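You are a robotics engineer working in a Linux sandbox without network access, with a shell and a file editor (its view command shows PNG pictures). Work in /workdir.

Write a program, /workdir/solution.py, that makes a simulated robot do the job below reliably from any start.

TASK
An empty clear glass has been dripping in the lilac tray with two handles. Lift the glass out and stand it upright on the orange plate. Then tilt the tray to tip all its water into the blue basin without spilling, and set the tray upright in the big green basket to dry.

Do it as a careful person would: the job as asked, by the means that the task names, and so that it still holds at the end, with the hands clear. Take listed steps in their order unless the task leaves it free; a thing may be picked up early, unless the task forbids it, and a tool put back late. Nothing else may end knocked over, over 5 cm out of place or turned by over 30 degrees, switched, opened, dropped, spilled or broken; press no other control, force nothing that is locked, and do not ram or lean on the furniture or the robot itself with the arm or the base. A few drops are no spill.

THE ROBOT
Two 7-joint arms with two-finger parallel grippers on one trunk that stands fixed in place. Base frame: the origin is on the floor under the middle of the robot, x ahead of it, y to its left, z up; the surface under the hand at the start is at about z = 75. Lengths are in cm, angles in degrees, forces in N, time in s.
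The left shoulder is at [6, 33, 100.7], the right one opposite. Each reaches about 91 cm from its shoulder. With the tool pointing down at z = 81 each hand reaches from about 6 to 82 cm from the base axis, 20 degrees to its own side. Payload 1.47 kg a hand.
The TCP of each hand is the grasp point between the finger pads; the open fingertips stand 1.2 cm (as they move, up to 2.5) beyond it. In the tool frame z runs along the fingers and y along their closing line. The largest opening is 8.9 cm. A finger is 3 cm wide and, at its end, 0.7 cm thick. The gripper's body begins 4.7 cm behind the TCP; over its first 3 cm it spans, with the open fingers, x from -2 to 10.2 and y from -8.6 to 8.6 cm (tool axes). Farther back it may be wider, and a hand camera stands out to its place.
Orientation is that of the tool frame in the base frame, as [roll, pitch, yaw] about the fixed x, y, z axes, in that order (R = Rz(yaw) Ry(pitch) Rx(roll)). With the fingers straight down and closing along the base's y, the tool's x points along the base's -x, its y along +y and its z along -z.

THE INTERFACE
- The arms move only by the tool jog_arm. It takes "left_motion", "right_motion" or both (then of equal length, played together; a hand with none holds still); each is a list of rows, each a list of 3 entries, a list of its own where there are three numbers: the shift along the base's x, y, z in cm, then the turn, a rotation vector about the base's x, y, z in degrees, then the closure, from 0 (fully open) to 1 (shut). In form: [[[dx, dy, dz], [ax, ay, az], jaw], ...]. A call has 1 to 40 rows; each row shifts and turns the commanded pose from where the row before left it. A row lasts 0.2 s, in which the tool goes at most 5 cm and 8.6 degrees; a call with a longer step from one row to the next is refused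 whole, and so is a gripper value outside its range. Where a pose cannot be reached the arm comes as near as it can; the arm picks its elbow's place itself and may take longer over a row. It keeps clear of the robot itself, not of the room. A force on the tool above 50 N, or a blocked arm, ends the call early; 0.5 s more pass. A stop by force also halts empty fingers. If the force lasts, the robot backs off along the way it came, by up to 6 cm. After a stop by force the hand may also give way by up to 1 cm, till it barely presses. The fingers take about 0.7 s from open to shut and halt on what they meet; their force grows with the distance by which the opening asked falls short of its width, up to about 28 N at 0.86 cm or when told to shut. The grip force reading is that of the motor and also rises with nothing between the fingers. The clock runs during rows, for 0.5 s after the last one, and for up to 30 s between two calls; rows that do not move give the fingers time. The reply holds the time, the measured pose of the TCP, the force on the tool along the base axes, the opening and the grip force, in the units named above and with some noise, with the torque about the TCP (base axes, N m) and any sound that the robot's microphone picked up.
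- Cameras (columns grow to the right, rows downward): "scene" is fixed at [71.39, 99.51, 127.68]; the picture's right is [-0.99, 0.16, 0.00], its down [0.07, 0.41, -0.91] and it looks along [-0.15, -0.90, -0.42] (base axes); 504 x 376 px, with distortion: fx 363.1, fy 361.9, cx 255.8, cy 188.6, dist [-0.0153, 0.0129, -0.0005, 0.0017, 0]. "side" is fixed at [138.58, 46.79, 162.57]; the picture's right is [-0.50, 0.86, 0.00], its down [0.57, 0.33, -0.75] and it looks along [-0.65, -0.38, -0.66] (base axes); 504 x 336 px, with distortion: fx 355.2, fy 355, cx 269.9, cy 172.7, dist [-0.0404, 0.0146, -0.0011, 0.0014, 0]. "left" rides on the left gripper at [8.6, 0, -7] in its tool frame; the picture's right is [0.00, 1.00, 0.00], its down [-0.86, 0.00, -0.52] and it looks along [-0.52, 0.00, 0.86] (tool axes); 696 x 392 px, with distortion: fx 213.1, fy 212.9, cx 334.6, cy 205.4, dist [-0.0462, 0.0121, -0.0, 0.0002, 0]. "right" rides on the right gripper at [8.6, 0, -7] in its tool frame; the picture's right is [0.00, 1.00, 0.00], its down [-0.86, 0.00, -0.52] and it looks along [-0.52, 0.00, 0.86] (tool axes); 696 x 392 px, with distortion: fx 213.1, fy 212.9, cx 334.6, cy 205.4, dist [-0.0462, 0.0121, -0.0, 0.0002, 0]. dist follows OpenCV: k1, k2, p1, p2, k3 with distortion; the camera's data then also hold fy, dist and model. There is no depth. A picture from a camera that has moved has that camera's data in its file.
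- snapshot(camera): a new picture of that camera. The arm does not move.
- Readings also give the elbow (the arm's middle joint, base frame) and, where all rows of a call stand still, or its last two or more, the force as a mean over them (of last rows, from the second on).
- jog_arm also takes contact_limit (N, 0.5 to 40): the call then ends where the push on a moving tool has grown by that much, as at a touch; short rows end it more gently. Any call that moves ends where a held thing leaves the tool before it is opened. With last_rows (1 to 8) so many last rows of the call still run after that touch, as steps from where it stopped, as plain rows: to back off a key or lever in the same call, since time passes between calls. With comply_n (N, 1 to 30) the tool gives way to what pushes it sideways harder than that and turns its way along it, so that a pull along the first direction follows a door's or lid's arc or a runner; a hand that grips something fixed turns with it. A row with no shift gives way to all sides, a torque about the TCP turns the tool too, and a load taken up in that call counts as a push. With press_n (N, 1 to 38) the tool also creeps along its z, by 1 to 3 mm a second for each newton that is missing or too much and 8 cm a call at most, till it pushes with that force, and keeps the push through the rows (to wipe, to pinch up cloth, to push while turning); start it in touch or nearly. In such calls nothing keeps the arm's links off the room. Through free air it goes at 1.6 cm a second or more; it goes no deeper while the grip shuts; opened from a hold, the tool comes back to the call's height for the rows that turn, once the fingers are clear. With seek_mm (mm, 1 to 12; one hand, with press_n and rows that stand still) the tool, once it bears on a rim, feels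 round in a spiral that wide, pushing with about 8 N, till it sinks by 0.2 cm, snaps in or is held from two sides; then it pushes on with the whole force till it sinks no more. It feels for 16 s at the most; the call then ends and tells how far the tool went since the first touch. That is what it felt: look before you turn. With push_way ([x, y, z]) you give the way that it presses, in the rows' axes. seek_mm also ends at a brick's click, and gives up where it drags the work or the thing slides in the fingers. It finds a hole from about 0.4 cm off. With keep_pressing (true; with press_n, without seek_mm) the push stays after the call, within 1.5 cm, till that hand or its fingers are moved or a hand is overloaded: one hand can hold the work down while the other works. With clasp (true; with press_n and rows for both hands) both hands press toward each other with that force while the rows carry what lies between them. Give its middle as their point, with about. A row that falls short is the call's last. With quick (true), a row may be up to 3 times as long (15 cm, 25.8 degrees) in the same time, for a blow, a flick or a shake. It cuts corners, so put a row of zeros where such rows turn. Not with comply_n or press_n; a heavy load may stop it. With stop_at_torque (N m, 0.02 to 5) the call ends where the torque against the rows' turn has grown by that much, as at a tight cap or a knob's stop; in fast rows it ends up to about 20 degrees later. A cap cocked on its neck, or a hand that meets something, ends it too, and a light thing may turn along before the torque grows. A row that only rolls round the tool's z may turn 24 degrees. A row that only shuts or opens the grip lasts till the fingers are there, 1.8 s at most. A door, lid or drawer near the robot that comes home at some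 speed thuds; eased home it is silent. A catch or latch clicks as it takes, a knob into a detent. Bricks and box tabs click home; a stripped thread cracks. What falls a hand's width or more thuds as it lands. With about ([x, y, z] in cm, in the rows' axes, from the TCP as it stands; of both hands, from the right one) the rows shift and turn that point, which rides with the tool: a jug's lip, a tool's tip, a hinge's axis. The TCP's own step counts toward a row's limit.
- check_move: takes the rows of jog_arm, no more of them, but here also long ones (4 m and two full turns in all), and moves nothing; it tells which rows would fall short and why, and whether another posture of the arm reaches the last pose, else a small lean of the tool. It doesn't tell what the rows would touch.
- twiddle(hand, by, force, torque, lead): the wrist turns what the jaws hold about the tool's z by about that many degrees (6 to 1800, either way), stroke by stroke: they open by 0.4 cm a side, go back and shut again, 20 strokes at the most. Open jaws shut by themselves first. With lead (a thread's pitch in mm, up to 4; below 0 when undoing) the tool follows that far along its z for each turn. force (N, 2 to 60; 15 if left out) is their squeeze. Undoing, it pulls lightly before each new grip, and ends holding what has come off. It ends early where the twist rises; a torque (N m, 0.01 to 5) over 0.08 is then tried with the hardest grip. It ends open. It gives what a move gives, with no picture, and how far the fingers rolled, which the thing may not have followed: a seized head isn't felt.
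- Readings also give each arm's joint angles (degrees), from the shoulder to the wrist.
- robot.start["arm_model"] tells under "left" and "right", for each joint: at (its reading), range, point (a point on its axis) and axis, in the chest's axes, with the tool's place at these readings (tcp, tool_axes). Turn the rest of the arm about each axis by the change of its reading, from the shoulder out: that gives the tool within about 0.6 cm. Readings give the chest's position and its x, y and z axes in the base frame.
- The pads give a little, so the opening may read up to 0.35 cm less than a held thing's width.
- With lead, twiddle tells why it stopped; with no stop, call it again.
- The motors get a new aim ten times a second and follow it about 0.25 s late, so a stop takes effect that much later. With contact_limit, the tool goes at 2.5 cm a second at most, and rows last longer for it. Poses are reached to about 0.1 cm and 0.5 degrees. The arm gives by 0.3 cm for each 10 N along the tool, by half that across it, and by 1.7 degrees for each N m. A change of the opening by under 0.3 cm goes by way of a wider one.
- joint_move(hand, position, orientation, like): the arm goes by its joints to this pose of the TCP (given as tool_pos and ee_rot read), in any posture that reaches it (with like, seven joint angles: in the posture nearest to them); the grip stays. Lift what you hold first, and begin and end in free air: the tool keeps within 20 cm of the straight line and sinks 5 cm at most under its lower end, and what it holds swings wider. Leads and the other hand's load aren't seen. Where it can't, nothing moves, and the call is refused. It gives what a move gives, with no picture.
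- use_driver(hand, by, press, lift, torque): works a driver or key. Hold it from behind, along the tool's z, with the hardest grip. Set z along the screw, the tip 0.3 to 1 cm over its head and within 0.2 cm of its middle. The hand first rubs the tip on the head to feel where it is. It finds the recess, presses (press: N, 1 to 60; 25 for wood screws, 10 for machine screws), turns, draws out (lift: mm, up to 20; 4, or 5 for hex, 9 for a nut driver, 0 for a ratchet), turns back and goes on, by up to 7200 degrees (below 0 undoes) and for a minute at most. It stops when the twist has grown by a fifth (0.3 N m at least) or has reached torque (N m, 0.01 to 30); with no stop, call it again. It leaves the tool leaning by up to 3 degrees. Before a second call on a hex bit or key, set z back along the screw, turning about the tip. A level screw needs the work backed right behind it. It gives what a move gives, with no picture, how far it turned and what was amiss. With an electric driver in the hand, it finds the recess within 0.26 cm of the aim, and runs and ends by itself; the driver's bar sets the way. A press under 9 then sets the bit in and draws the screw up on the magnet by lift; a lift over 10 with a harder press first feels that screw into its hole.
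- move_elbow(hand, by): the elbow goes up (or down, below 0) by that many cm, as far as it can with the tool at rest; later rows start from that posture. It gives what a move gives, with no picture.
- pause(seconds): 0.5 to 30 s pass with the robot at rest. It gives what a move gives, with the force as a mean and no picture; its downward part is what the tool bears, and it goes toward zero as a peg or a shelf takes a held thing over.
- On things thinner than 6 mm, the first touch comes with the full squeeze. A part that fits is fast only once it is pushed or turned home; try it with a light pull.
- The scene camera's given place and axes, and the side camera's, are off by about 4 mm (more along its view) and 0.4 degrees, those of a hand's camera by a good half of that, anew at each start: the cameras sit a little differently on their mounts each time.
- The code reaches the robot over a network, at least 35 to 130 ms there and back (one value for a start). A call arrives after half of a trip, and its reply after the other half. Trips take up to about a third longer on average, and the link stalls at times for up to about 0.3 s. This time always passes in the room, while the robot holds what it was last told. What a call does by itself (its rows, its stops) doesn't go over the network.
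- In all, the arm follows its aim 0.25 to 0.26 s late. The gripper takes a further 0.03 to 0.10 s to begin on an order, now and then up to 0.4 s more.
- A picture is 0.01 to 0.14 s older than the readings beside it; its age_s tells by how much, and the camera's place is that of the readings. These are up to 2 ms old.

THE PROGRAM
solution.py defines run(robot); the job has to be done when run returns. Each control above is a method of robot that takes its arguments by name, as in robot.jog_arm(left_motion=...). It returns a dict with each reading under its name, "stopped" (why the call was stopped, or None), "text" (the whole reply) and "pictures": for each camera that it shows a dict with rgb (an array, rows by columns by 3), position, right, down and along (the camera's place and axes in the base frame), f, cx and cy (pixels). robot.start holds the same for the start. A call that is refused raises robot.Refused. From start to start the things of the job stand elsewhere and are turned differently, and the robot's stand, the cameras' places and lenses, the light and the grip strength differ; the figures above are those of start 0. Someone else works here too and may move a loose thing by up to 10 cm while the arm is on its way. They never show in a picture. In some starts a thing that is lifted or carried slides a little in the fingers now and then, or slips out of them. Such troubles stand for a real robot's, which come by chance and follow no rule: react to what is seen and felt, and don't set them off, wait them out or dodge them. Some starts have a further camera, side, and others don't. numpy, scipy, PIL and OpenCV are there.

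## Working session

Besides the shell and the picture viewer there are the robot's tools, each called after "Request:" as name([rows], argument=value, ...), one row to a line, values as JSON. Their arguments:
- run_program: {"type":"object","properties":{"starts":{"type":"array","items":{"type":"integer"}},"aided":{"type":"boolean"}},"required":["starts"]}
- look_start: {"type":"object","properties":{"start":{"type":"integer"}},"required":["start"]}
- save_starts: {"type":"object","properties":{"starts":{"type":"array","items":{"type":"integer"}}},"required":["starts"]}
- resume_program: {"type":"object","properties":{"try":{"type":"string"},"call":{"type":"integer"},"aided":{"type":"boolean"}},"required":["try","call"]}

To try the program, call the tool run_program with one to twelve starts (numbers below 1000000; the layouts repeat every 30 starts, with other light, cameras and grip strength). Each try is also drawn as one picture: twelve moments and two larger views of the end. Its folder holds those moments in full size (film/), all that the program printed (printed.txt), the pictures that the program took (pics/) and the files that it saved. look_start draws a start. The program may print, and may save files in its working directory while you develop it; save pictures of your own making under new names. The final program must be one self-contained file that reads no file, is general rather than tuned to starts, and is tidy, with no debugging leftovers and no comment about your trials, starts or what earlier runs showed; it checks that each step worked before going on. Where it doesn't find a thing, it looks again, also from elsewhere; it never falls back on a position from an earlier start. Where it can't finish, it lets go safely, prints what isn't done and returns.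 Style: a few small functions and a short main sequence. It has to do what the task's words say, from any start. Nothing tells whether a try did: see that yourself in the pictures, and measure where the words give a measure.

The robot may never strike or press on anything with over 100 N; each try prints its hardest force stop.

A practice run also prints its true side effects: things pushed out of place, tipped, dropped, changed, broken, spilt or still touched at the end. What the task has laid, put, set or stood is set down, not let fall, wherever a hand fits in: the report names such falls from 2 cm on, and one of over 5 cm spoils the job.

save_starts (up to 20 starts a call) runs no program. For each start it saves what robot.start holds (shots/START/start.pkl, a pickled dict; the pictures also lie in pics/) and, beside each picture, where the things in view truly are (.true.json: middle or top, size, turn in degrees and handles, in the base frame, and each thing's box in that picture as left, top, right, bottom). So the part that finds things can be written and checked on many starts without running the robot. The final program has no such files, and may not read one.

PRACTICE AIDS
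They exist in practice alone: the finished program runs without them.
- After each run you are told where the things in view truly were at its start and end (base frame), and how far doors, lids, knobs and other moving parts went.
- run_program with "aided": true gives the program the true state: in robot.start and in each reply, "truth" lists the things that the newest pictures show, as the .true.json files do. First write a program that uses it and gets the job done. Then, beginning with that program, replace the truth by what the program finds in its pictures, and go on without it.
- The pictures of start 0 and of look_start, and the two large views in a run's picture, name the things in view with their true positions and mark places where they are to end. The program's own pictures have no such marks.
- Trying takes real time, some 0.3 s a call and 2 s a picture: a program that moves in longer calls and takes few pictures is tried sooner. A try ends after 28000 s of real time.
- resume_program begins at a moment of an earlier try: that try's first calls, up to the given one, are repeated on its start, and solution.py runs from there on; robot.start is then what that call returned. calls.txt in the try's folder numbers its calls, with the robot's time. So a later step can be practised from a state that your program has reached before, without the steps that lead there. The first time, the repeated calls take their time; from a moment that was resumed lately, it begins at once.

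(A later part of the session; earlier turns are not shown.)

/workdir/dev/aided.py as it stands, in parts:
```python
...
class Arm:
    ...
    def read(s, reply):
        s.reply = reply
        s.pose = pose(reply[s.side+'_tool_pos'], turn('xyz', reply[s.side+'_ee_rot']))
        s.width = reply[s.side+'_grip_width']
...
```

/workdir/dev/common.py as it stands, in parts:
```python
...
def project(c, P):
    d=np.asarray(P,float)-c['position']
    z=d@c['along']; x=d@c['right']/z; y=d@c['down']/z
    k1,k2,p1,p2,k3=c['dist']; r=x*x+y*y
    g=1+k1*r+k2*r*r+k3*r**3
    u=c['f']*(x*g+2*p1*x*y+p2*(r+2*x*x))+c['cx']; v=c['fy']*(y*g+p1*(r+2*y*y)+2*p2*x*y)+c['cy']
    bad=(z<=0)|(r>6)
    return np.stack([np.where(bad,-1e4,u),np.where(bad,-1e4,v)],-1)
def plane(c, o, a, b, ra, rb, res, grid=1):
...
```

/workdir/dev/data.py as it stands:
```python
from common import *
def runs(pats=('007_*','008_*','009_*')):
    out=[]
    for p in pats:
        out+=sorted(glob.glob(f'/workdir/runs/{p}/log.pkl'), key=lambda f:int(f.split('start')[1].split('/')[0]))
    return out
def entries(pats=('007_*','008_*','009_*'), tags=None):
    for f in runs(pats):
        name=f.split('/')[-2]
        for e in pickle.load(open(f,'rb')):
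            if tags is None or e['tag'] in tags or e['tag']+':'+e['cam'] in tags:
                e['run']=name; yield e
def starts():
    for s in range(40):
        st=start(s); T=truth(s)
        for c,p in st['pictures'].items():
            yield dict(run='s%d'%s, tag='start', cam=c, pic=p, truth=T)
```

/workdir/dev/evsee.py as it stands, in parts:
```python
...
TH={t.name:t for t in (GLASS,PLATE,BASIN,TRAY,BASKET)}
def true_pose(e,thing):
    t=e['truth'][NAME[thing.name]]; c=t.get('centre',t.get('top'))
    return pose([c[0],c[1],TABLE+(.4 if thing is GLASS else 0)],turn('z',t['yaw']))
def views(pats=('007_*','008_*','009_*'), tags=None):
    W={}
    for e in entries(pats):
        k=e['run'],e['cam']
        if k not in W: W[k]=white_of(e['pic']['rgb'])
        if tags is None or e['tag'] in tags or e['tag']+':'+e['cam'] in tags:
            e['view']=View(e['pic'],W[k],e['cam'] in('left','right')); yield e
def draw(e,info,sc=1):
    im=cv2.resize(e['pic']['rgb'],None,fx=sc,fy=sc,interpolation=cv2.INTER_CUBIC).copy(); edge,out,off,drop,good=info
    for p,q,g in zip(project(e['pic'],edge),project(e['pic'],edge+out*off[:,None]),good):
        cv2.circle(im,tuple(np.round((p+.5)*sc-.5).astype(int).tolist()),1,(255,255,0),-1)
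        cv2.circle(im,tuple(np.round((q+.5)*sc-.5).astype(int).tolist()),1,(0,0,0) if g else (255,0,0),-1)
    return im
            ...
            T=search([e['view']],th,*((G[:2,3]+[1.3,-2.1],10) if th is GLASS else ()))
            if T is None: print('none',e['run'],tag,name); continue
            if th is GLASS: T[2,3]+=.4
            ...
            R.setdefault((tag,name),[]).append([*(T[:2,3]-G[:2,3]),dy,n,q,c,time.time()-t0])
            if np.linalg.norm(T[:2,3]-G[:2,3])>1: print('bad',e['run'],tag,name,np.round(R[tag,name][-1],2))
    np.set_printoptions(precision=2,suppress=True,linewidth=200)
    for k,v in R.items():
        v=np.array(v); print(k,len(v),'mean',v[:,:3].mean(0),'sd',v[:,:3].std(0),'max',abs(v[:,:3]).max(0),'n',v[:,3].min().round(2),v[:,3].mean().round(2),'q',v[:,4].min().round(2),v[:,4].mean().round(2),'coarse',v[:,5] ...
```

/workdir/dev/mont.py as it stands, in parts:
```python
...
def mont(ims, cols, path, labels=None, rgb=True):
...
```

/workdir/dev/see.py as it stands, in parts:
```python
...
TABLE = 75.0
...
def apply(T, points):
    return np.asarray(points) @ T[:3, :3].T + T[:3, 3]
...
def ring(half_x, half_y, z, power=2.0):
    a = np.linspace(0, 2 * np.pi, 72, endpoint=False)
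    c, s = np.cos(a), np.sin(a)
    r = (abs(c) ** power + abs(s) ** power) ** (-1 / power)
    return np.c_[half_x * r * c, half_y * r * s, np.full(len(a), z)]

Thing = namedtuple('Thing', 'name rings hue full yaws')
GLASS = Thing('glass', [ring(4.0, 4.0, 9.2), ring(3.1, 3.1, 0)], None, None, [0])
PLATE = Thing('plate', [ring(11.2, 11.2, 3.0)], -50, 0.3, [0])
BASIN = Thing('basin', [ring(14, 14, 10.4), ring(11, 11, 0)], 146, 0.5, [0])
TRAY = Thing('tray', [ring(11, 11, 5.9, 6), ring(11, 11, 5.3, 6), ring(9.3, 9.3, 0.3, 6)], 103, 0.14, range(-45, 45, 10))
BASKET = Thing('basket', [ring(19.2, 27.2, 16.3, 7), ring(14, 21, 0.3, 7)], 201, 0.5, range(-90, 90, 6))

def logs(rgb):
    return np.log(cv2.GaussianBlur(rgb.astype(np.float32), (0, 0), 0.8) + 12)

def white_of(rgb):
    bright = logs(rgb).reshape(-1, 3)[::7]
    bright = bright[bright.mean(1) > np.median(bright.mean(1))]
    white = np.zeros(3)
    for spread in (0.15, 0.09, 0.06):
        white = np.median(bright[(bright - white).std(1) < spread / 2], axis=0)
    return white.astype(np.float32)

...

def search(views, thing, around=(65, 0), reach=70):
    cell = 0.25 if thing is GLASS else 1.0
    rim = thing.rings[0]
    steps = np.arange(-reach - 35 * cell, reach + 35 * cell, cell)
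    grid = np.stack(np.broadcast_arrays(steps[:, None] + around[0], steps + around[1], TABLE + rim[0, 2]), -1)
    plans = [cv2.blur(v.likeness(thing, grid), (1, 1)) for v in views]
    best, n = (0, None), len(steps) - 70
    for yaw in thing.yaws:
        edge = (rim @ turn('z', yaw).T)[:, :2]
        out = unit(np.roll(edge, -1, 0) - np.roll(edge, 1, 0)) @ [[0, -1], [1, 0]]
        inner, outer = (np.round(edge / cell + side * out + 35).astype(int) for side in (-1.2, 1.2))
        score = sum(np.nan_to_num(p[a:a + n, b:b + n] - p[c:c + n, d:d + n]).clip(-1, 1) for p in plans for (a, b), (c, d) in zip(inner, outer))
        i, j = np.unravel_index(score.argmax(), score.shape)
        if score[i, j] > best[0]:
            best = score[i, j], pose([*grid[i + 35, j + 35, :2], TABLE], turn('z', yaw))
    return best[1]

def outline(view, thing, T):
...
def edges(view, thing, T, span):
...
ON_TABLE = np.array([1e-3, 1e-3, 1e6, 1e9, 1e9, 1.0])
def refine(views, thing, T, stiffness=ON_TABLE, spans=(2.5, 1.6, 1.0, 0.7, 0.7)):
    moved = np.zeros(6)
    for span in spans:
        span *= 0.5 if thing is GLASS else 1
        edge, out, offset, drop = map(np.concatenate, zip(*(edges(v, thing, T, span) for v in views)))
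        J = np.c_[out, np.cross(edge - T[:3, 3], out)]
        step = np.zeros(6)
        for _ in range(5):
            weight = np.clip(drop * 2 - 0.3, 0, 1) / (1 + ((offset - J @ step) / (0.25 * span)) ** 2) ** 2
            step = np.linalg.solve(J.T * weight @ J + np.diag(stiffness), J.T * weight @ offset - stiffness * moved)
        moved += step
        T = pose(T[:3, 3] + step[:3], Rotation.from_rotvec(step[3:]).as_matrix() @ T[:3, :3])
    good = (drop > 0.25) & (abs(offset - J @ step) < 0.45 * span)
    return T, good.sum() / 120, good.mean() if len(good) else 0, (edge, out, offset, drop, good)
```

```bash
cd /workdir/dev; sed -i 's/cv2.blur(v.likeness(thing, grid), (1, 1))/v.likeness(thing, grid)/' see.py
python - <<'E'
s=open('evsee.py').read()
s=s.replace("if T is None: print('none',e['run'],tag,name); continue","if T is None: BAD.setdefault((tag,name),[]).append(e['run'][4:]+':none'); continue")
s=s.replace("            if np.linalg.norm(T[:2,3]-G[:2,3])>1: print('bad',e['run'],tag,name,np.round(R[tag,name][-1],2))\n","            if np.linalg.norm(T[:2,3]-G[:2,3])>2: BAD.setdefault((tag,name),[]).append('%s:%.0f/%.2f/%.2f'%(e['run'][9:],np.linalg.norm(T[:2,3]-G[:2,3]),n,q)); R[tag,name].pop()\n")
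s=s.replace("    R={}\n","    R={}; BAD={}\n")
s=s.replace("v=np.array(v); print(k,","v=np.array(v or [[0]*7]); print(*k,").replace("'t',v[:,6].mean().round(2))","'BAD',len(BAD.get(k,[])),*BAD.get(k,[])[:4])")
open('evsee.py','w').write(s)
E
python evsee.py over/glass near/glass stood/glass over/tray over/plate plate/plate lift/plate start:right/plate start:right/tray start:left/tray start:left/basin start:left/basket park/basin park/basket basket/basket basket/basin tray/tray tray2/tray watch/basin watch/basket start:scene/tray start:scene/basket start:scene/basin start:scene/plate 2>&1 | cut -c1-250 | head -30
```

```text
park basin 25 mean [-0.04  0.32 -0.  ] sd [0.21 0.32 0.  ] max [0.76 0.86 0.  ] n 0.42 0.68 q 0.5 0.87 coarse 1.1 BAD 0
park basket 23 mean [ 0.69 -0.03 -0.08] sd [0.32 0.36 0.47] max [1.57 0.69 1.08] n 0.27 0.43 q 0.6 0.72 coarse 2.0 BAD 2 0:4/0.10/0.17 8:9/0.14/0.24
over glass 27 mean [0.01 0.03 0.  ] sd [0.28 0.28 0.  ] max [0.55 0.52 0.  ] n 0.19 0.47 q 0.19 0.47 coarse 0.6 BAD 0
over tray 27 mean [-0.03  0.06 -0.16] sd [0.31 0.19 0.92] max [1.08 0.38 4.61] n 0.37 0.74 q 0.37 0.76 coarse 1.4 BAD 0
over plate 26 mean [-0.12  0.49 -0.  ] sd [0.28 0.33 0.  ] max [0.54 1.25 0.  ] n 0.14 0.41 q 0.74 0.98 coarse 2.5 BAD 1 16:4/0.03/0.12
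near glass 27 mean [0.13 0.44 0.  ] sd [0.25 0.27 0.  ] max [0.63 1.23 0.  ] n 0.29 0.57 q 0.3 0.57 coarse 1.2 BAD 0
lift plate 12 mean [-0.15  0.67 -0.  ] sd [0.57 0.44 0.  ] max [1.41 1.57 0.  ] n 0.01 0.13 q 0.06 0.92 coarse 2.5 BAD 13 0:29/0.00/0.00 2:4/0.08/0.71 3:6/0.00/0.00 6:15/0.00/0.00
plate plate 25 mean [-0.   -0.01  0.  ] sd [0.24 0.19 0.  ] max [0.46 0.44 0.  ] n 0.31 0.71 q 0.61 0.9 coarse 1.0 BAD 0
stood glass 24 mean [ 0.05  0.07 -0.  ] sd [0.27 0.27 0.  ] max [0.54 0.53 0.  ] n 0.33 0.49 q 0.33 0.49 coarse 0.5 BAD 1 7:4/0.07/0.07
watch basin 25 mean [-0.07  0.48 -0.  ] sd [0.37 0.62 0.  ] max [1.3  1.79 0.  ] n 0.3 0.61 q 0.3 0.61 coarse 1.7 BAD 0
watch basket 22 mean [ 0.36  0.15 -0.49] sd [0.42 0.46 0.49] max [1.19 1.3  1.72] n 0.18 0.45 q 0.3 0.66 coarse 8.7 BAD 3 6:7/0.12/0.15 17:8/0.22/0.27 21:9/0.20/0.26
basket basket 25 mean [ 0.07  0.05 -0.02] sd [0.24 0.19 0.72] max [0.62 0.45 2.25] n 0.34 0.57 q 0.41 0.72 coarse 1.0 BAD 0
basket basin 15 mean [-0.04  0.41 -0.  ] sd [0.38 0.64 0.  ] max [0.94 1.54 0.  ] n 0.01 0.24 q 0.04 0.92 coarse 1.7 BAD 10 2:90/0.00/0.00 3:80/0.03/0.04 5:87/0.00/0.00 6:5/0.00/0.00
tray tray 25 mean [0.03 0.29 0.04] sd [0.64 0.52 1.44] max [1.49 1.27 6.26] n 0.26 0.56 q 0.34 0.7 coarse 2.2 BAD 1 17:8/0.07/0.12
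tray2 tray 24 mean [-0.17  0.31  0.13] sd [0.62 0.47 0.47] max [1.56 1.3  1.16] n 0.28 0.56 q 0.39 0.79 coarse 1.4 BAD 2 17:2/0.27/0.37 17:2/0.24/0.33
start:scene tray 18 mean [0.   0.2  0.29] sd [0.66 0.71 1.82] max [1.52 1.88 5.88] n 0.38 0.54 q 0.38 0.54 coarse 3.0 BAD 6 7:3/0.58/0.58 10:3/0.48/0.48 11:2/0.40/0.42 7:3/0.58/0.58
start:scene basket 15 mean [ 0.29 -0.13 -0.26] sd [0.8  1.12 0.76] max [1.77 1.7  1.61] n 0.38 0.46 q 0.56 0.72 coarse 2.2 BAD 9 7:3/0.49/0.73 10:16/0.16/0.16 11:3/0.43/0.47 7:3/0.49/0.73
start:scene basin 15 mean [-0.1   0.24  0.  ] sd [0.48 0.7  0.  ] max [0.95 1.67 0.  ] n 0.19 0.44 q 0.23 0.55 coarse 2.6 BAD 9 4:3/0.43/0.43 7:6/0.37/0.37 10:5/0.39/0.39 11:4/0.23/0.25
start:scene plate 20 mean [-0.07  0.07  0.  ] sd [0.54 0.88 0.  ] max [1.33 1.69 0.  ] n 0.36 0.69 q 0.36 0.69 coarse 2.3 BAD 4 8:2/0.62/0.62 11:2/0.60/0.61 15:4/0.67/0.67 18:3/0.66/0.66
start:right plate 24 mean [-0.54  0.27  0.  ] sd [0.26 0.29 0.  ] max [1.04 0.95 0.  ] n 0.51 0.82 q 0.57 0.93 coarse 1.4 BAD 0
start:right tray 24 mean [-0.42 -0.09  0.18] sd [0.26 0.23 1.24] max [1.09 0.6  5.76] n 0.24 0.65 q 0.24 0.67 coarse 1.0 BAD 0
start:left tray 18 mean [-0.32 -0.06 -0.41] sd [0.25 0.28 0.76] max [0.81 0.47 2.52] n 0.49 0.67 q 0.53 0.7 coarse 1.4 BAD 6 1:39/0.27/0.27 9:33/0.37/0.37 16:41/0.31/0.31 17:33/0.38/0.38
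start:left basin 24 mean [-0.21 -0.11 -0.  ] sd [0.22 0.22 0.  ] max [0.52 0.45 0.  ] n 0.39 0.81 q 0.42 0.82 coarse 1.3 BAD 0
start:left basket 16 mean [ 0.33 -0.24 37.93] sd [ 1.02  0.61 61.15] max [ 1.91  1.   89.67] n 0.05 0.13 q 0.09 0.26 coarse 4.4 BAD 8 1:5/0.08/0.16 2:2/0.05/0.08 6:11/0.21/0.53 10:3/0.07/0.14
```

```bash
cd /workdir/dev; cat > drawsee.py <<'E'
from evsee import *
pats=sys.argv[1].split(','); jobs=[a.split('/') for a in sys.argv[4:]]; cols=int(sys.argv[2]); sc=float(sys.argv[3])
ims=[];lab=[]
for e in views(pats,tags=[j[0] for j in jobs]):
    for tag,name in jobs:
        if tag not in (e['tag'],e['tag']+':'+e['cam']): continue
        th=TH[name]; G=true_pose(e,th); T,n,q,info=refine([e['view']],th,G)
        im=draw(e,info,sc)
        uv=project(e['pic'],G[:3,3]+[0,0,th.rings[0][0,2]])*sc; w,h=(1400//cols,1400//cols*3//4)
        M=np.array([[1,0,uv[0]-w/2],[0,1,uv[1]-h/2]]); M[:,2]=np.round(M[:,2])
        ims.append(cv2.warpAffine(im,M,(w,h),flags=cv2.WARP_INVERSE_MAP)); lab.append('%s %s %.2f %.2f'%(e['run'][9:],tag,*(T[:2,3]-G[:2,3])))
mont(ims,cols,'/workdir/dev/v/m1.png',lab)
E
python drawsee.py '008_start[18],009_start16' 3 1.5 tray/tray tray2/tray over/tray
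```

```text
(no output)
```

View /workdir/dev/v/m1.png

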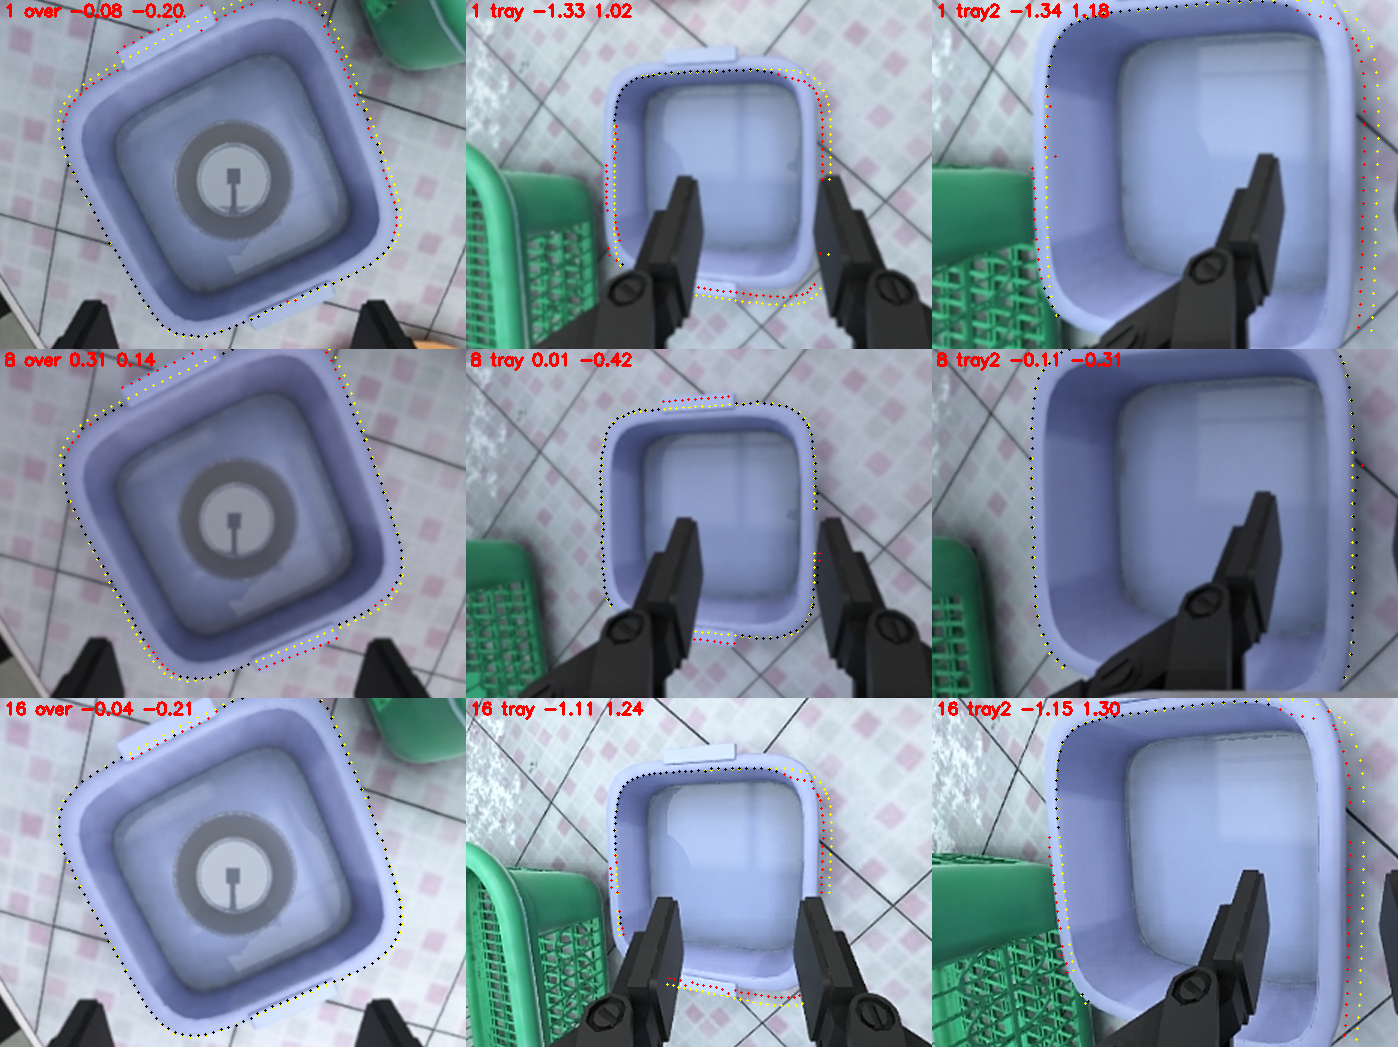

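```bash
cd /workdir/dev; cat > prof.py <<'E'
from evsee import *
rows=[]
S=np.arange(-2,1.01,.25)
np.set_printoptions(linewidth=220,suppress=True)
print(S)
for e in views(['008_start[1589]','009_start1[468]'],tags=['tray']):
    v=e['view']; G=true_pose(e,TRAY); edge,out=outline(v,TRAY,G)
    P=edge[:,None]+out[:,None]*S[:,None]; loc=apply(np.linalg.inv(G),edge)
    uv=project(e['pic'],P).astype(np.float32); L=cv2.remap(v.logs,uv,None,cv2.INTER_LINEAR,borderValue=(np.nan,)*3)
    for nm,m in (('far',loc[:,0]>10),('near',loc[:,0]<-10)):
        l=np.nanmean(L[m],0); f=lambda a:' '.join('%3d'%x for x in np.round(a*100))
        print('%-3s %-4s'%(e['run'][9:],nm),f(l[:,0]-l[:,1]),'|',f(l[:,2]-l[:,1]),'|',f(l[:,2]))
E
python prof.py 2>&1 | head -20
```

```text
[-2.   -1.75 -1.5  -1.25 -1.   -0.75 -0.5  -0.25  0.    0.25  0.5   0.75  1.  ]
1   far    5   5   5   5   6   5   5   5   6   8   8   6   0 |  33  33  32  29  25  23  22  20  15  10   8   7   4 |   1   2   4  11  21  27  26  19   2 -15 -19 -22 -23
1   near   4   4   3   5   6   6   7   7   7   8   9  10  11 |  24  25  25  25  24  23  23  23  21  16  13  12  12 |  -2  -1   2  12  23  27  26  20   5 -16 -27 -29 -29
5   far   -6  -6  -6  -6  -5  -5  -5  -5  -4  -3  -2  -3  -7 |  26  26  25  24  20  15  12  12  10   5   2   0  -2 | -13 -12 -10  -7   1  10  12  10  -1 -21 -29 -32 -28
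5   near  -6  -7  -7  -6  -5  -4  -4  -4  -4  -3  -1   0   1 |  17  18  18  17  15  14  15  16  15  11   6   5   5 | -15 -15 -13  -4   9  13  13  10  -4 -26 -38 -40 -38
8   far   -4  -4  -4  -4  -4  -3  -3  -3  -2   0   1   1   0 |  27  27  26  24  21  18  17  16  11   5   2   1   1 | -14 -13 -12  -8   2  13  18  16  11   6   4   4   4
8   near  -6  -6  -5  -4  -3  -3  -3  -2  -2   0   1   2   2 |  17  18  19  18  18  18  18  16  12   8   6   6   5 | -19 -19 -14   1  12  14  11   3 -15 -33 -42 -42 -42
9   far    4   4   4   4   4   5   5   5   5   6   8   7   5 |  34  33  33  33  30  25  19  18  17  14  10   8   7 |  -5  -3  -2  -1   3  12  18  18  14  -4 -20 -23 -23
9   near   3   3   3   5   6   6   6   6   7   9  10  11  12 |  25  25  24  21  20  21  22  22  17  14  13  13  13 |  -7  -5   2  16  20  19  10 -10 -29 -35 -35 -36 -32
14  far   -6  -6  -5  -5  -5  -6  -6  -6  -5  -2  -2  -3  -4 |  26  25  24  23  19  16  14  13   9   4   1   0  -1 | -26 -25 -23 -19 -11  -3   0  -3 -11 -17 -22 -24 -25
14  near  -7  -7  -6  -5  -5  -5  -4  -4  -3  -1   0   1   2 |  14  14  16  15  15  15  16  15  10   5   4   4   4 | -27 -26 -21  -8  -1  -1  -3 -13 -30 -37 -35 -33 -29
16  far    4   4   4   4   4   4   4   4   5   6   5   1 -10 |  33  32  32  30  26  21  20  19  15  10   7   5   1 |  -6  -5  -4   0   9  17  18  15  -2 -21 -26 -26 -32
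16  near   3   3   3   3   4   4   4   5   5   7   8  10  11 |  22  22  20  20  18  18  18  20  19  14  11  11  12 |  -9 -15 -26 -25 -14 -12 -11 -10 -18 -27 -27 -23 -17
18  far   -4  -4  -4  -4  -4  -3  -3  -3  -2   0   0   0  -1 |  27  27  26  25  21  16  12  11   9   5   2   1   1 | -14 -13 -11  -8   0   9  13  12   8   0  -5  -7  -9
18  near  -5  -4  -4  -3  -2  -2  -2  -2  -2   0   2   3   4 |  15  14  14  14  14  14  15  16  14   8   6   5   5 | -32 -36 -33 -23 -12  -7   1   2 -13 -27 -25 -23 -20
```

```bash
cd /workdir/dev; python - <<'E'
s=open('see.py').read()
a=s.index('def white_of'); b=s.index('def search')
s=s[:a]+'''def plane(xs, ys, z):
    return np.stack(np.broadcast_arrays(xs[:, None], ys, z), -1)

class View:
    def __init__(self, picture, white=None, on_hand=True):
        self.picture = picture
        self.place = np.array(picture['position'], float)
        self.axes = np.array([picture[k] for k in ('right', 'down', 'along')], float)
        self.logs = logs(picture['rgb'])
        if on_hand:
            self.logs[-38:] = np.nan
        self.white = self.table_colour() if white is None else white
        self.logs -= self.white
        self.logs[cv2.dilate(np.uint8(self.logs.max(2) < -1.0), np.ones((5, 5))) > 0] = np.nan

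    def table_colour(self):
        seen = self.colours(plane(np.arange(35, 95.0), np.arange(-40, 30.0), TABLE)).reshape(-1, 3)
        seen = seen[seen.mean(1) > np.nanmedian(seen.mean(1)) - 0.3]
        white = np.zeros(3, np.float32)
        for spread in (0.12, 0.06):
            white = np.median(seen[(seen - white).std(1) < spread], axis=0)
        return white

    def colours(self, points):
        local = (points - self.place) @ self.axes.T
        flat = local[..., :2] / np.maximum(local[..., 2:], 0.01)
        r2 = np.minimum((flat ** 2).sum(-1, keepdims=True), 9)
        p = self.picture
        uv = flat * (1 + p['dist'][0] * r2 + p['dist'][1] * r2 ** 2) * [p['f'], p['fy']] + [p['cx'], p['cy']]
        return cv2.remap(self.logs, np.float32(uv.clip(-9, 9999)), None, cv2.INTER_LINEAR, borderValue=(np.nan,) * 3)

    def likeness(self, thing, points):
        seen = self.colours(points)
        if thing.hue is None:
            return -seen.max(-1) / 0.3
        tint = (seen[..., 0] - seen[..., 1] + 1j * (seen[..., 2] - seen[..., 1])) * np.exp(-1j * np.radians(thing.hue))
        return np.clip((tint.real - 3 * np.maximum(abs(tint.imag) - 0.25 * thing.full, 0)) / thing.full - 0.2, 0, 1)

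'''+s[b:]
s=s.replace("103, 0.14","103, 0.1").replace("-50, 0.3","-50, 0.25").replace("146, 0.5","146, 0.4").replace("201, 0.5","201, 0.4")
open('see.py','w').write(s)
s=open('evsee.py').read()
s=s.replace("W[k]=white_of(e['pic']['rgb'])","W[k]=View(e['pic'],None,e['cam'] in('left','right')).white")
open('evsee.py','w').write(s)
E
cat > prof2.py <<'E'
from evsee import *
ims=[np.full((460,460,3),255,np.uint8) for _ in range(6)]
def put(im,L,col,n):
    L=L.reshape(-1,3); L=L[~np.isnan(L).any(1)]
    if len(L)==0: return
    L=L[np.random.randint(len(L),size=n)]
    p=np.clip((np.c_[L[:,0]-L[:,1],L[:,2]-L[:,1]]*800+[300,100]).astype(int),0,459); im[459-p[:,1],p[:,0]]=col
T=['start:left','start:right','over','tray','tray2','start:scene']
for e in views(tags=T):
    k=[t in(e['tag'],e['tag']+':'+e['cam']) for t in T].index(True); v=e['view']
    G=true_pose(e,TRAY); edge,out=outline(v,TRAY,G)
    put(ims[k],v.colours((edge-.55*out)[None]),(255,0,255),150); put(ims[k],v.colours((edge+1.5*out)[None]),(0,0,0),150)
    B=true_pose(e,BASIN); put(ims[k],v.colours(plane(np.arange(-7,7.),np.arange(-7,7.),0)+B[:3,3]+[0,0,2]),(0,100,255),100)
for im in ims:
    for g in np.arange(-.3,.5,.1):
        x=int(g*800+300); y=459-int(g*800+100)
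        if 0<=x<460: im[::5,x]=100
        if 0<=y<460: im[y,::5]=100
    cv2.circle(im,(300,359),4,(255,0,0))
mont(ims,3,'/workdir/dev/v/m1.png',T)
E
python prof2.py 2>&1 | tail -5
```

```text
(no output)
```

View /workdir/dev/v/m1.png

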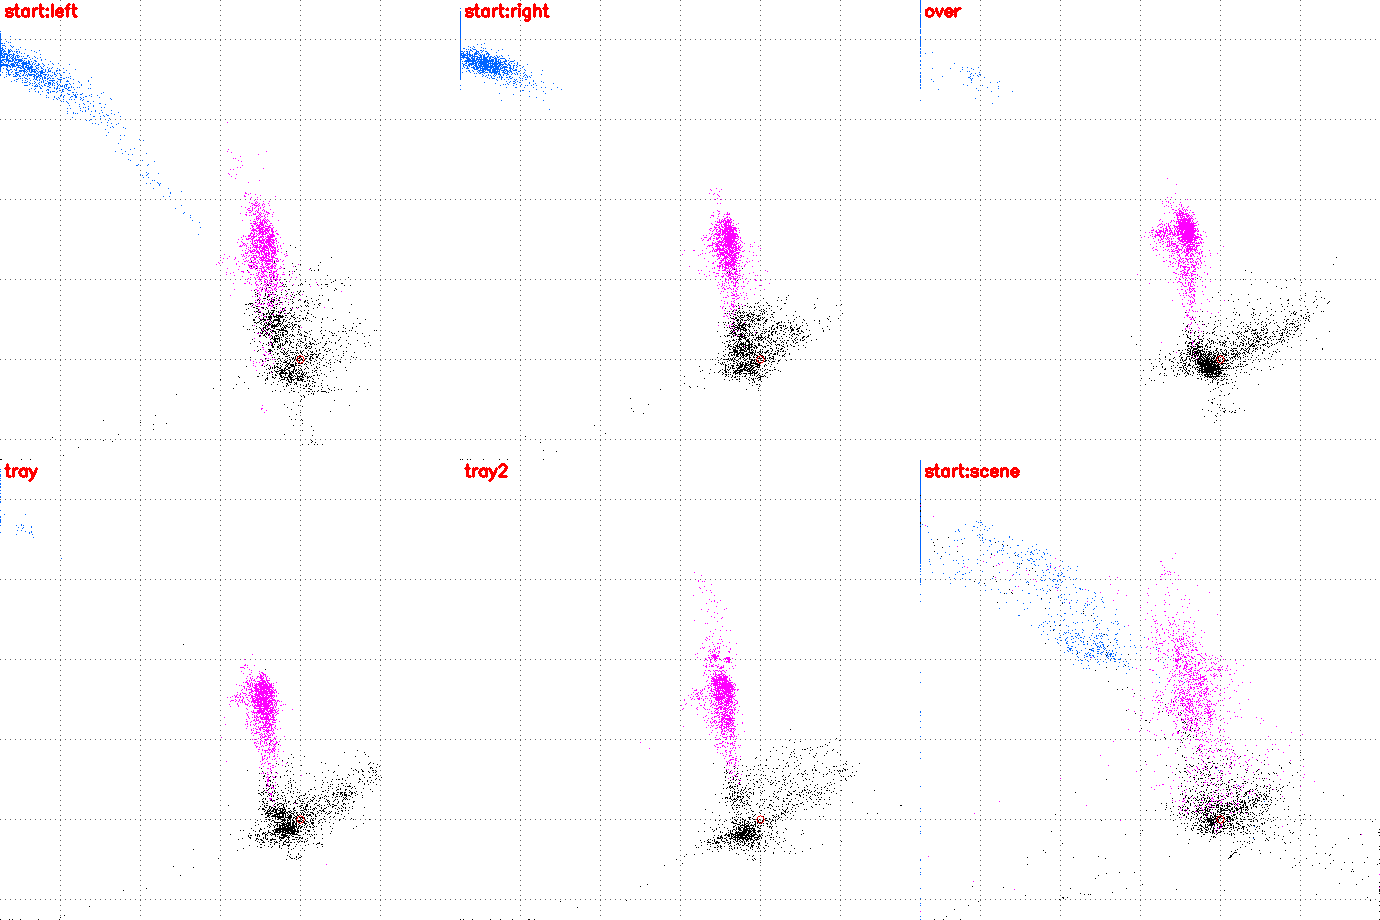

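```bash
cd /workdir/dev; sed -i 's/103, 0.1,/105, 0.1,/' see.py; cat > shape.py <<'E'
from evsee import *
from scipy.optimize import least_squares
def build(name,p):
    if name=='tray': return TRAY._replace(rings=[ring(p[0],p[0],p[1],p[2]),ring(p[0],p[0],p[3],p[2]),ring(p[4],p[4],p[5],p[6])])
    if name=='plate': return PLATE._replace(rings=[ring(p[0],p[0],p[1])])
    if name=='basin': return BASIN._replace(rings=[ring(p[0],p[0],p[1]),ring(p[2],p[2],p[3])])
    if name=='basket': return BASKET._replace(rings=[ring(p[0],p[1],p[2],p[3]),ring(p[4],p[5],p[6],p[7])])
    if name=='glass': return GLASS._replace(rings=[ring(p[0],p[0],9.2),ring(p[1],p[1],0)])
P0={'tray':[11,5.9,6,5.3,9.3,.3,6],'plate':[11.2,3],'basin':[14,10.4,11,.3],'basket':[19.2,27.2,16.3,7,14,21,.3,7],'glass':[4,3.1]}
TAG={'tray':['start:left','start:right','over','tray','tray2','park','watch','near'],'plate':['start:right','start:left','plate','stood','over'],'basin':['start:left','start:right','park','watch','basket'],'basket':['park','basket','watch'],'glass':['over','near','stood','start:right']}
np.set_printoptions(precision=2,suppress=True,linewidth=200)
for name in sys.argv[1:]:
    V=[e for e in views(['008_start[1-6]','009_start1[3-689]'],TAG[name])]; p=np.array(P0[name],float)
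    for it in range(3):
        th=build(name,p); obs=[]
        for e in V:
            G=true_pose(e,th); edge,out,off,drop=edges(e['view'],th,G,[1.2,.8,.7][it]*(.5 if name=='glass' else 1)); g=drop>.35
            if name=='tray': l=apply(np.linalg.inv(G),edge); g&=~((abs(l[:,0])<4.8)&(abs(l[:,1])>9.5)&(l[:,2]>4))
            if g.sum()>10: obs.append((e['view'],G,(edge+out*off[:,None])[g],out[g]))
        def res(q):
            pts=np.vstack(build(name,q).rings); r=[]
            for v,G,X,N in obs:
                d=np.linalg.norm(X-v.place,axis=1); W=apply(G,pts)-v.place; ray=(X-v.place)/d[:,None]
                r.append(((N@W.T)/np.maximum(ray@W.T,1)).max(1)*d)
            return np.concatenate(r+[.3*(q-P0[name])])
        s=least_squares(res,p,loss='cauchy',f_scale=.25,max_nfev=12); p=s.x
    print(name,p,'rms',np.median(abs(s.fun))*1.48)
E
time python shape.py tray plate basin basket glass 2>&1 | tail
```

```text
tray [11.01  5.89  5.75  5.31  9.33  0.39  5.92] rms 0.0022910513613008236
plate [11.19  3.  ] rms 0.001556514139828909
basin [13.98 10.4  11.    0.32] rms 0.0021672864646768964
basket [19.21 27.2  16.3   6.65 14.05 21.06  0.41  6.8 ] rms 0.0028870973344891264
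glass [4.  3.1] rms 0.0006381146875131935
real	0m28.401s
user	0m25.595s
sys	0m4.711s
```

```bash
cd /workdir/dev; sed -i 's/\.max(1)\*d)/.max(1)*d-(N*(X-v.place)).sum(1))/' shape.py; time python shape.py tray plate basin basket glass 2>&1 | tail
```

```text
  r = (abs(c) ** power + abs(s) ** power) ** (-1 / power)
/workdir/dev/see.py:22: RuntimeWarning: invalid value encountered in multiply
  return np.c_[half_x * r * c, half_y * r * s, np.full(len(a), z)]
/workdir/dev/see.py:14: RuntimeWarning: invalid value encountered in matmul
  return np.asarray(points) @ T[:3, :3].T + T[:3, 3]
tray [11.2   5.62  5.18  4.82 10.28  1.18  3.97] rms 0.22820096526216357
plate [11.45  2.51] rms 0.2842415340952725
basin [14.05 10.33 11.21  0.82] rms 0.1974343586002634
basket [19.26 27.08 16.53  5.25 13.89 21.42  1.02  6.7 ] rms 0.23170214939934733
glass [3.87 3.47] rms 0.25007958989792006
real	0m31.025s
user	0m31.109s
sys	0m3.614s
```

```bash
cd /workdir/dev; python - <<'E'
s=open('see.py').read()
a=s.index('GLASS = Thing'); b=s.index('def logs')
s=s[:a]+'''GLASS = Thing('glass', [ring(3.9, 3.9, 9.2), ring(3.3, 3.3, 0)], None, None, [0])
PLATE = Thing('plate', [ring(11.3, 11.3, 2.7)], -50, 0.25, [0])
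BASIN = Thing('basin', [ring(14, 14, 10.4), ring(11.2, 11.2, 0.8)], 146, 0.4, [0])
TRAY = Thing('tray', [ring(11.15, 11.15, 5.8, 5.3), ring(11.15, 11.15, 5.1, 5.3), ring(9.7, 9.7, 0.6, 5.3)], 105, 0.1, range(-45, 45, 10))
BASKET = Thing('basket', [ring(19.2, 27.1, 16.5, 5.3), ring(13.9, 21.4, 1.0, 6.5)], 201, 0.4, range(-90, 90, 6))

'''+s[b:]
open('see.py','w').write(s)
E
cat > fing.py <<'E'
from evsee import *
def skew(view,tool):
    ys=np.arange(2,7,.02); zs=np.arange(-2,.5,.05)
    gaps=[]
    for side in (1,-1):
        P=np.stack(np.broadcast_arrays(-1.5,side*ys,zs[:,None]),-1)
        gaps.append(ys[np.isnan(view.colours(apply(tool,P))[...,0]).argmax(1)])
    return np.median(gaps[0]-gaps[1])/2, np.median(gaps[0]+gaps[1])/2
R={}
for e in views(tags=['start:right','over','near','stood']):
    if e['run']=='008_start7': continue
    tool=e['poses']['right']; m,h=skew(e['view'],tool); r=R.setdefault(e['run'],[])
    r+=[m,h]
    if e['tag']!='start':
        G=true_pose(e,GLASS); T,n,q,_=refine([e['view']],GLASS,G); d=(T[:3,3]-G[:3,3])@tool[:3,:3]; r+=[d[1]-m,d[0],q]
np.set_printoptions(precision=2,suppress=True,linewidth=200)
A=np.array([r for r in R.values() if len(r)==17]); print(A[:14]); print(A.mean(0)); print(A.std(0))
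E
python fing.py; python drawsee.py '008_start[18],009_start1[46]' 4 2.5 over/glass near/glass stood/glass
```

```text
[[-0.06  4.17 -0.04  4.16 -0.15 -0.33  0.57 -0.03  4.17  0.   -0.19  0.79  0.11  4.19 -0.24 -0.39  0.56]
 [-0.12  4.37 -0.26  4.37 -0.03  0.01  0.75 -0.23  4.35  0.02  0.12  0.82 -0.21  4.33 -0.09 -0.06  0.89]
 [ 0.06  4.38  0.05  4.33  0.01 -0.28  1.    0.02  4.29 -0.   -0.13  0.72  0.15  4.31  0.01 -0.28  1.  ]
 [ 1.    3.33 -0.15  4.29 -0.15  0.02  0.6  -0.25  4.27  0.07  0.13  0.8  -0.08  4.25  0.15 -0.16  0.53]
 [-0.15  4.31 -0.1   4.25  0.04 -0.2   0.74 -0.14  4.23  0.05 -0.11  0.81  0.01  4.28 -0.05 -0.33  0.72]
 [ 1.26  3.28  0.23  4.52 -0.09  0.38  0.7   0.19  4.46 -0.    0.45  0.82  0.18  4.53 -0.07  0.44  0.73]
 [ 0.24  4.35  0.22  4.4  -0.12  0.32  0.55  0.2   4.41 -0.03  0.42  0.78  0.17  4.39 -0.21  0.28  0.58]
 [ 0.14  4.39  0.22  4.4   0.09 -0.07  0.99  0.28  4.38  0.    0.1   0.72  0.27  4.42  0.06  0.02  1.  ]
 [-0.21  4.38 -0.11  4.37 -0.01  0.06  0.66 -0.15  4.32  0.05  0.18  0.78 -0.1   4.4  -0.02  0.08  0.65]
 [-0.11  4.42 -0.01  4.4  -0.14  0.07  0.64  0.01  4.36 -0.02  0.2   0.8   0.06  4.44 -0.12  0.2   0.68]
 [ 0.08  4.28 -0.13  4.29  0.22 -0.1   0.47 -0.09  4.27 -0.05  0.16  0.69 -0.11  4.28  0.16 -0.08  0.44]
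 [-0.07  4.39 -0.09  4.31 -0.1   0.04  0.53 -0.15  4.27  0.03  0.16  0.79  0.05  4.31 -0.14 -0.04  0.57]
 [-0.41  4.49 -0.46  4.46 -0.07 -0.03  0.96 -0.43  4.45 -0.04  0.14  0.69 -0.35  4.48 -0.07 -0.02  1.  ]
 [-0.08  4.44  0.05  4.49 -0.03  0.13  1.   -0.01  4.49  0.01  0.4   0.73 -0.03  4.49  0.07  0.2   1.  ]]
[ 0.18  4.18 -0.03  4.38 -0.05  0.06  0.73 -0.06  4.36  0.01  0.19  0.77  0.01  4.39 -0.06  0.04  0.75]
[0.45 0.42 0.18 0.1  0.09 0.19 0.17 0.18 0.1  0.03 0.19 0.05 0.17 0.1  0.11 0.22 0.17]
```

View /workdir/dev/v/m1.png

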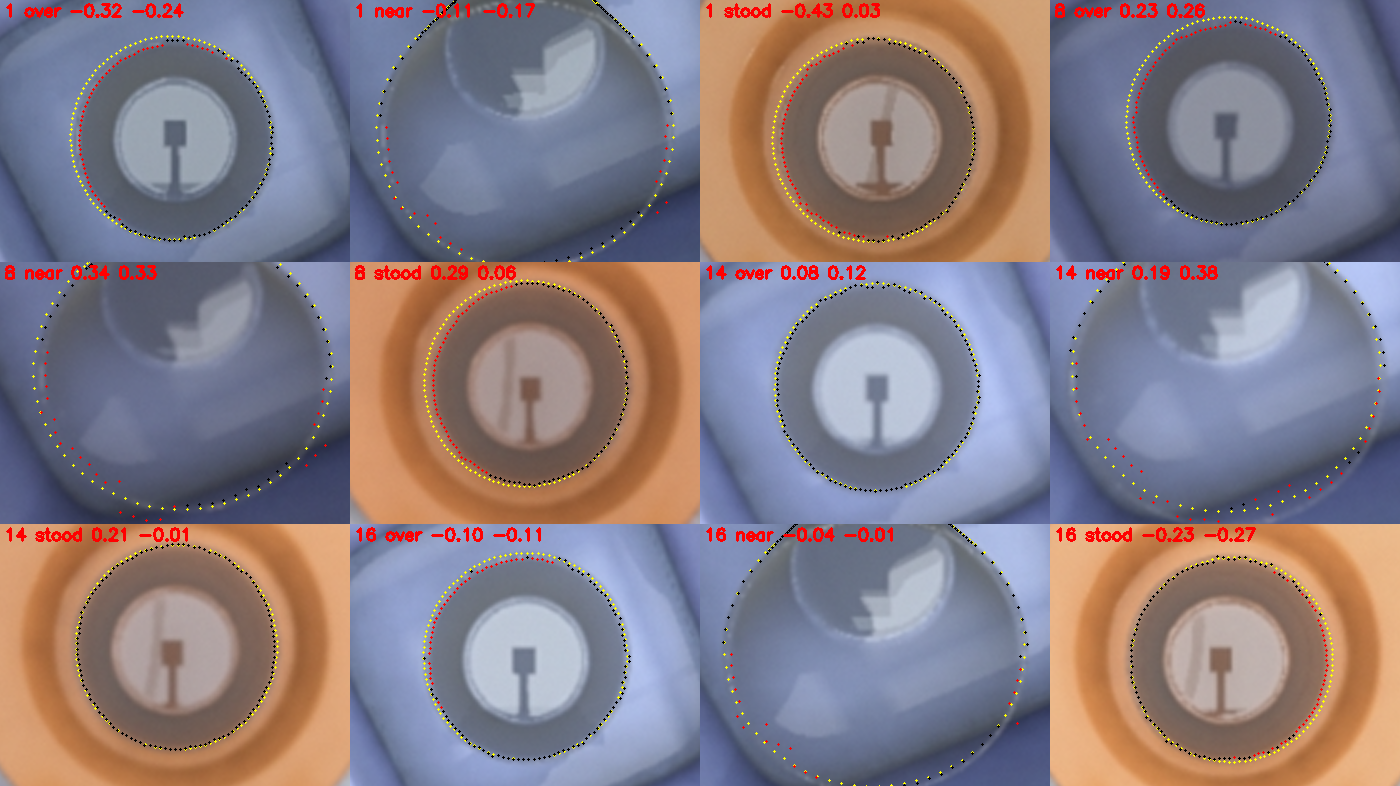

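```bash
cd /workdir/dev; sed -i 's/ring(3.9, 3.9, 9.2)/ring(3.8, 3.8, 9.2)/; s/(0.25 \* span)/(0.45 * span)/; s/spans=(2.5, 1.6, 1.0, 0.7, 0.7)/spans=(3.0, 2.0, 1.2, 0.8, 0.8)/; s/span \*= 0.5 if/span *= 0.6 if/' see.py
python evsee.py over/glass near/glass stood/glass over/tray over/plate plate/plate start:right/plate start:right/tray start:left/tray start:left/basin park/tray park/basin park/basket basket/basket  tray/tray tray2/tray watch/basin watch/basket watch/tray basin:left/basin basin:right/basin above:left/basket above:right/basket held:left/basin held:right/basin start:scene/tray start:scene/basket start:scene/basin start:scene/plate 2>&1 | cut -c1-250 | head -30
```

```text
park tray 25 mean [ 0.08  0.08 -0.16] sd [0.23 0.27 1.18] max [0.52 0.68 5.68] n 0.57 0.79 q 0.63 0.85 coarse 1.4 BAD 0
park basin 25 mean [ 0.09  0.09 -0.  ] sd [0.13 0.2  0.  ] max [0.29 0.41 0.  ] n 0.45 0.78 q 0.78 0.99 coarse 1.1 BAD 0
park basket 23 mean [ 0.07  0.08 -0.04] sd [0.21 0.28 0.39] max [0.46 0.64 0.9 ] n 0.25 0.47 q 0.61 0.85 coarse 2.2 BAD 2 0:3/0.17/0.33 8:11/0.29/0.58
over glass 27 mean [-0.03  0.04 -0.  ] sd [0.21 0.21 0.  ] max [0.46 0.46 0.  ] n 0.38 0.95 q 0.38 0.95 coarse 0.7 BAD 0
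over tray 27 mean [-0.01  0.05 -0.07] sd [0.22 0.2  0.36] max [0.58 0.39 1.  ] n 0.47 0.78 q 0.62 0.81 coarse 1.4 BAD 0
over plate 25 mean [0.03 0.23 0.  ] sd [0.33 0.35 0.  ] max [1.11 1.   0.  ] n 0.12 0.4 q 0.8 0.97 coarse 2.4 BAD 2 16:2/0.00/0.00 20:4/0.09/0.20
near glass 4 mean [-0.16  0.68 -0.  ] sd [0.21 0.51 0.  ] max [0.5  1.45 0.  ] n 0.37 0.6 q 0.39 0.62 coarse 1.2 BAD 23 0:6/0.20/0.21 1:6/0.46/0.46 2:6/0.28/0.30 3:6/0.28/0.29
plate plate 25 mean [ 0.   -0.01  0.  ] sd [0.23 0.19 0.  ] max [0.4  0.46 0.  ] n 0.3 0.76 q 0.66 0.96 coarse 1.0 BAD 0
stood glass 24 mean [0.03 0.   0.  ] sd [0.21 0.17 0.  ] max [0.39 0.38 0.  ] n 0.95 1.0 q 0.95 1.0 coarse 0.6 BAD 1 7:4/0.20/0.20
watch basin 25 mean [-0.06  0.18 -0.  ] sd [0.39 0.46 0.  ] max [1.42 1.14 0.  ] n 0.72 0.8 q 0.72 0.81 coarse 1.6 BAD 0
watch basket 20 mean [-0.14 -0.03 -0.11] sd [0.32 0.3  0.42] max [0.94 0.58 0.72] n 0.47 0.6 q 0.77 0.89 coarse 8.6 BAD 5 6:8/0.20/0.27 8:9/0.23/0.28 15:9/0.23/0.30 19:11/0.26/0.33
watch tray 25 mean [-0.03  0.06  0.08] sd [0.28 0.35 0.72] max [0.81 1.33 2.99] n 0.49 0.7 q 0.58 0.79 coarse 1.0 BAD 0
basket basket 25 mean [-0.02  0.09 -0.08] sd [0.21 0.18 0.29] max [0.5  0.51 0.71] n 0.36 0.73 q 0.44 0.96 coarse 1.0 BAD 0
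tray tray 26 mean [-0.05  0.02  0.28] sd [0.16 0.18 0.81] max [0.3  0.5  3.65] n 0.45 0.62 q 0.6 0.83 coarse 1.0 BAD 0
tray2 tray 26 mean [-0.06  0.08  0.23] sd [0.2  0.17 0.32] max [0.52 0.51 0.84] n 0.41 0.61 q 0.56 0.86 coarse 1.4 BAD 0
held:left basin 1 mean [0. 0. 0.] sd [0. 0. 0.] max [0 0 0] n 0 0.0 q 0 0.0 coarse 0 BAD 25 0:37/0.00/0.00 1:39/0.00/0.00 2:41/0.00/0.00 3:40/0.00/0.00
held:right basin 24 mean [-0.1   0.11  0.  ] sd [0.34 0.53 0.  ] max [1.15 1.41 0.  ] n 0.16 0.32 q 0.28 0.38 coarse 1.6 BAD 1 22:23/0.06/0.06
basin:left basin 19 mean [-0.    0.09 -0.  ] sd [0.21 0.38 0.  ] max [0.42 1.1  0.  ] n 0.05 0.09 q 0.05 0.09 coarse 5.2 BAD 6 1:11/0.00/0.00 3:12/0.00/0.00 7:18/0.00/0.00 16:8/0.00/0.00
basin:right basin 25 mean [-0.06  0.09 -0.  ] sd [0.36 0.37 0.  ] max [1.28 0.85 0.  ] n 0.19 0.31 q 0.2 0.36 coarse 8.8 BAD 0
above:left basket 14 mean [ 0.12 -0.   -1.17] sd [0.26 0.23 0.84] max [0.61 0.47 2.94] n 0.03 0.2 q 0.1 0.7 coarse 1.4 BAD 11 1:43/0.06/0.21 7:11/0.16/0.40 8:33/0.11/0.45 11:10/0.06/0.13
above:right basket 20 mean [-0.11 -0.03 -0.24] sd [0.32 0.28 0.43] max [0.91 0.52 0.94] n 0.46 0.59 q 0.62 0.76 coarse 8.7 BAD 5 6:7/0.18/0.23 8:10/0.29/0.37 15:10/0.26/0.34 19:18/0.07/0.10
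start:scene tray 19 mean [ 0.03 -0.03  0.46] sd [0.63 0.93 2.46] max [1.37 1.85 8.54] n 0.44 0.62 q 0.46 0.66 coarse 4.1 BAD 5 7:2/0.73/0.73 10:3/0.65/0.65 11:2/0.39/0.41 7:2/0.73/0.73
start:scene basket 20 mean [ 0.11 -0.13  0.08] sd [0.65 0.88 0.56] max [1.49 1.67 1.3 ] n 0.26 0.46 q 0.37 0.79 coarse 18.5 BAD 4 10:14/0.17/0.18 11:2/0.45/0.54 18:3/0.50/0.79 21:40/0.17/0.18
start:scene basin 16 mean [-0.05 -0.29 -0.  ] sd [0.64 0.73 0.  ] max [1.48 1.84 0.  ] n 0.28 0.6 q 0.43 0.77 coarse 2.7 BAD 8 7:4/0.66/0.69 10:6/0.56/0.56 11:5/0.50/0.55 7:4/0.66/0.69
start:scene plate 14 mean [-0.05  0.04 -0.  ] sd [0.82 0.83 0.  ] max [1.82 1.52 0.  ] n 0.34 0.67 q 0.34 0.67 coarse 2.6 BAD 10 2:2/0.52/0.52 5:2/0.43/0.43 7:3/0.60/0.60 11:3/0.57/0.58
start:right plate 24 mean [-0.41  0.14  0.  ] sd [0.24 0.27 0.  ] max [0.87 0.7  0.  ] n 0.62 0.85 q 0.69 0.96 coarse 1.4 BAD 0
start:right tray 24 mean [-0.29 -0.04 -0.1 ] sd [0.22 0.22 0.29] max [0.66 0.59 0.72] n 0.62 0.79 q 0.64 0.82 coarse 1.4 BAD 0
start:left tray 24 mean [-0.23  0.04 -0.13] sd [0.24 0.37 0.53] max [0.76 0.94 1.53] n 0.48 0.72 q 0.53 0.77 coarse 2.8 BAD 0
start:left basin 24 mean [-0.2  -0.15  0.  ] sd [0.22 0.15 0.  ] max [0.52 0.49 0.  ] n 0.69 0.94 q 0.69 0.96 coarse 1.0 BAD 0
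```

```bash
cd /workdir/dev; python - <<'E'
from data import *; from mont import *
E=[e for e in entries(pats=('009_start1[49]','008_start6'),tags=['held:right','basin:left','basin:right','poured','above','in','out','done'])]
E=[e for e in E if e['run']!='008_start6' or e['tag'] in('above','in','done')]
mont([cv2.resize(e['pic']['rgb'],None,fx=.5,fy=.5,interpolation=cv2.INTER_AREA) for e in E][:24],4,'/workdir/dev/v/m1.png',[e['run'][9:]+e['tag']+':'+e['cam'] for e in E])
E
```

```text
(no output)
```

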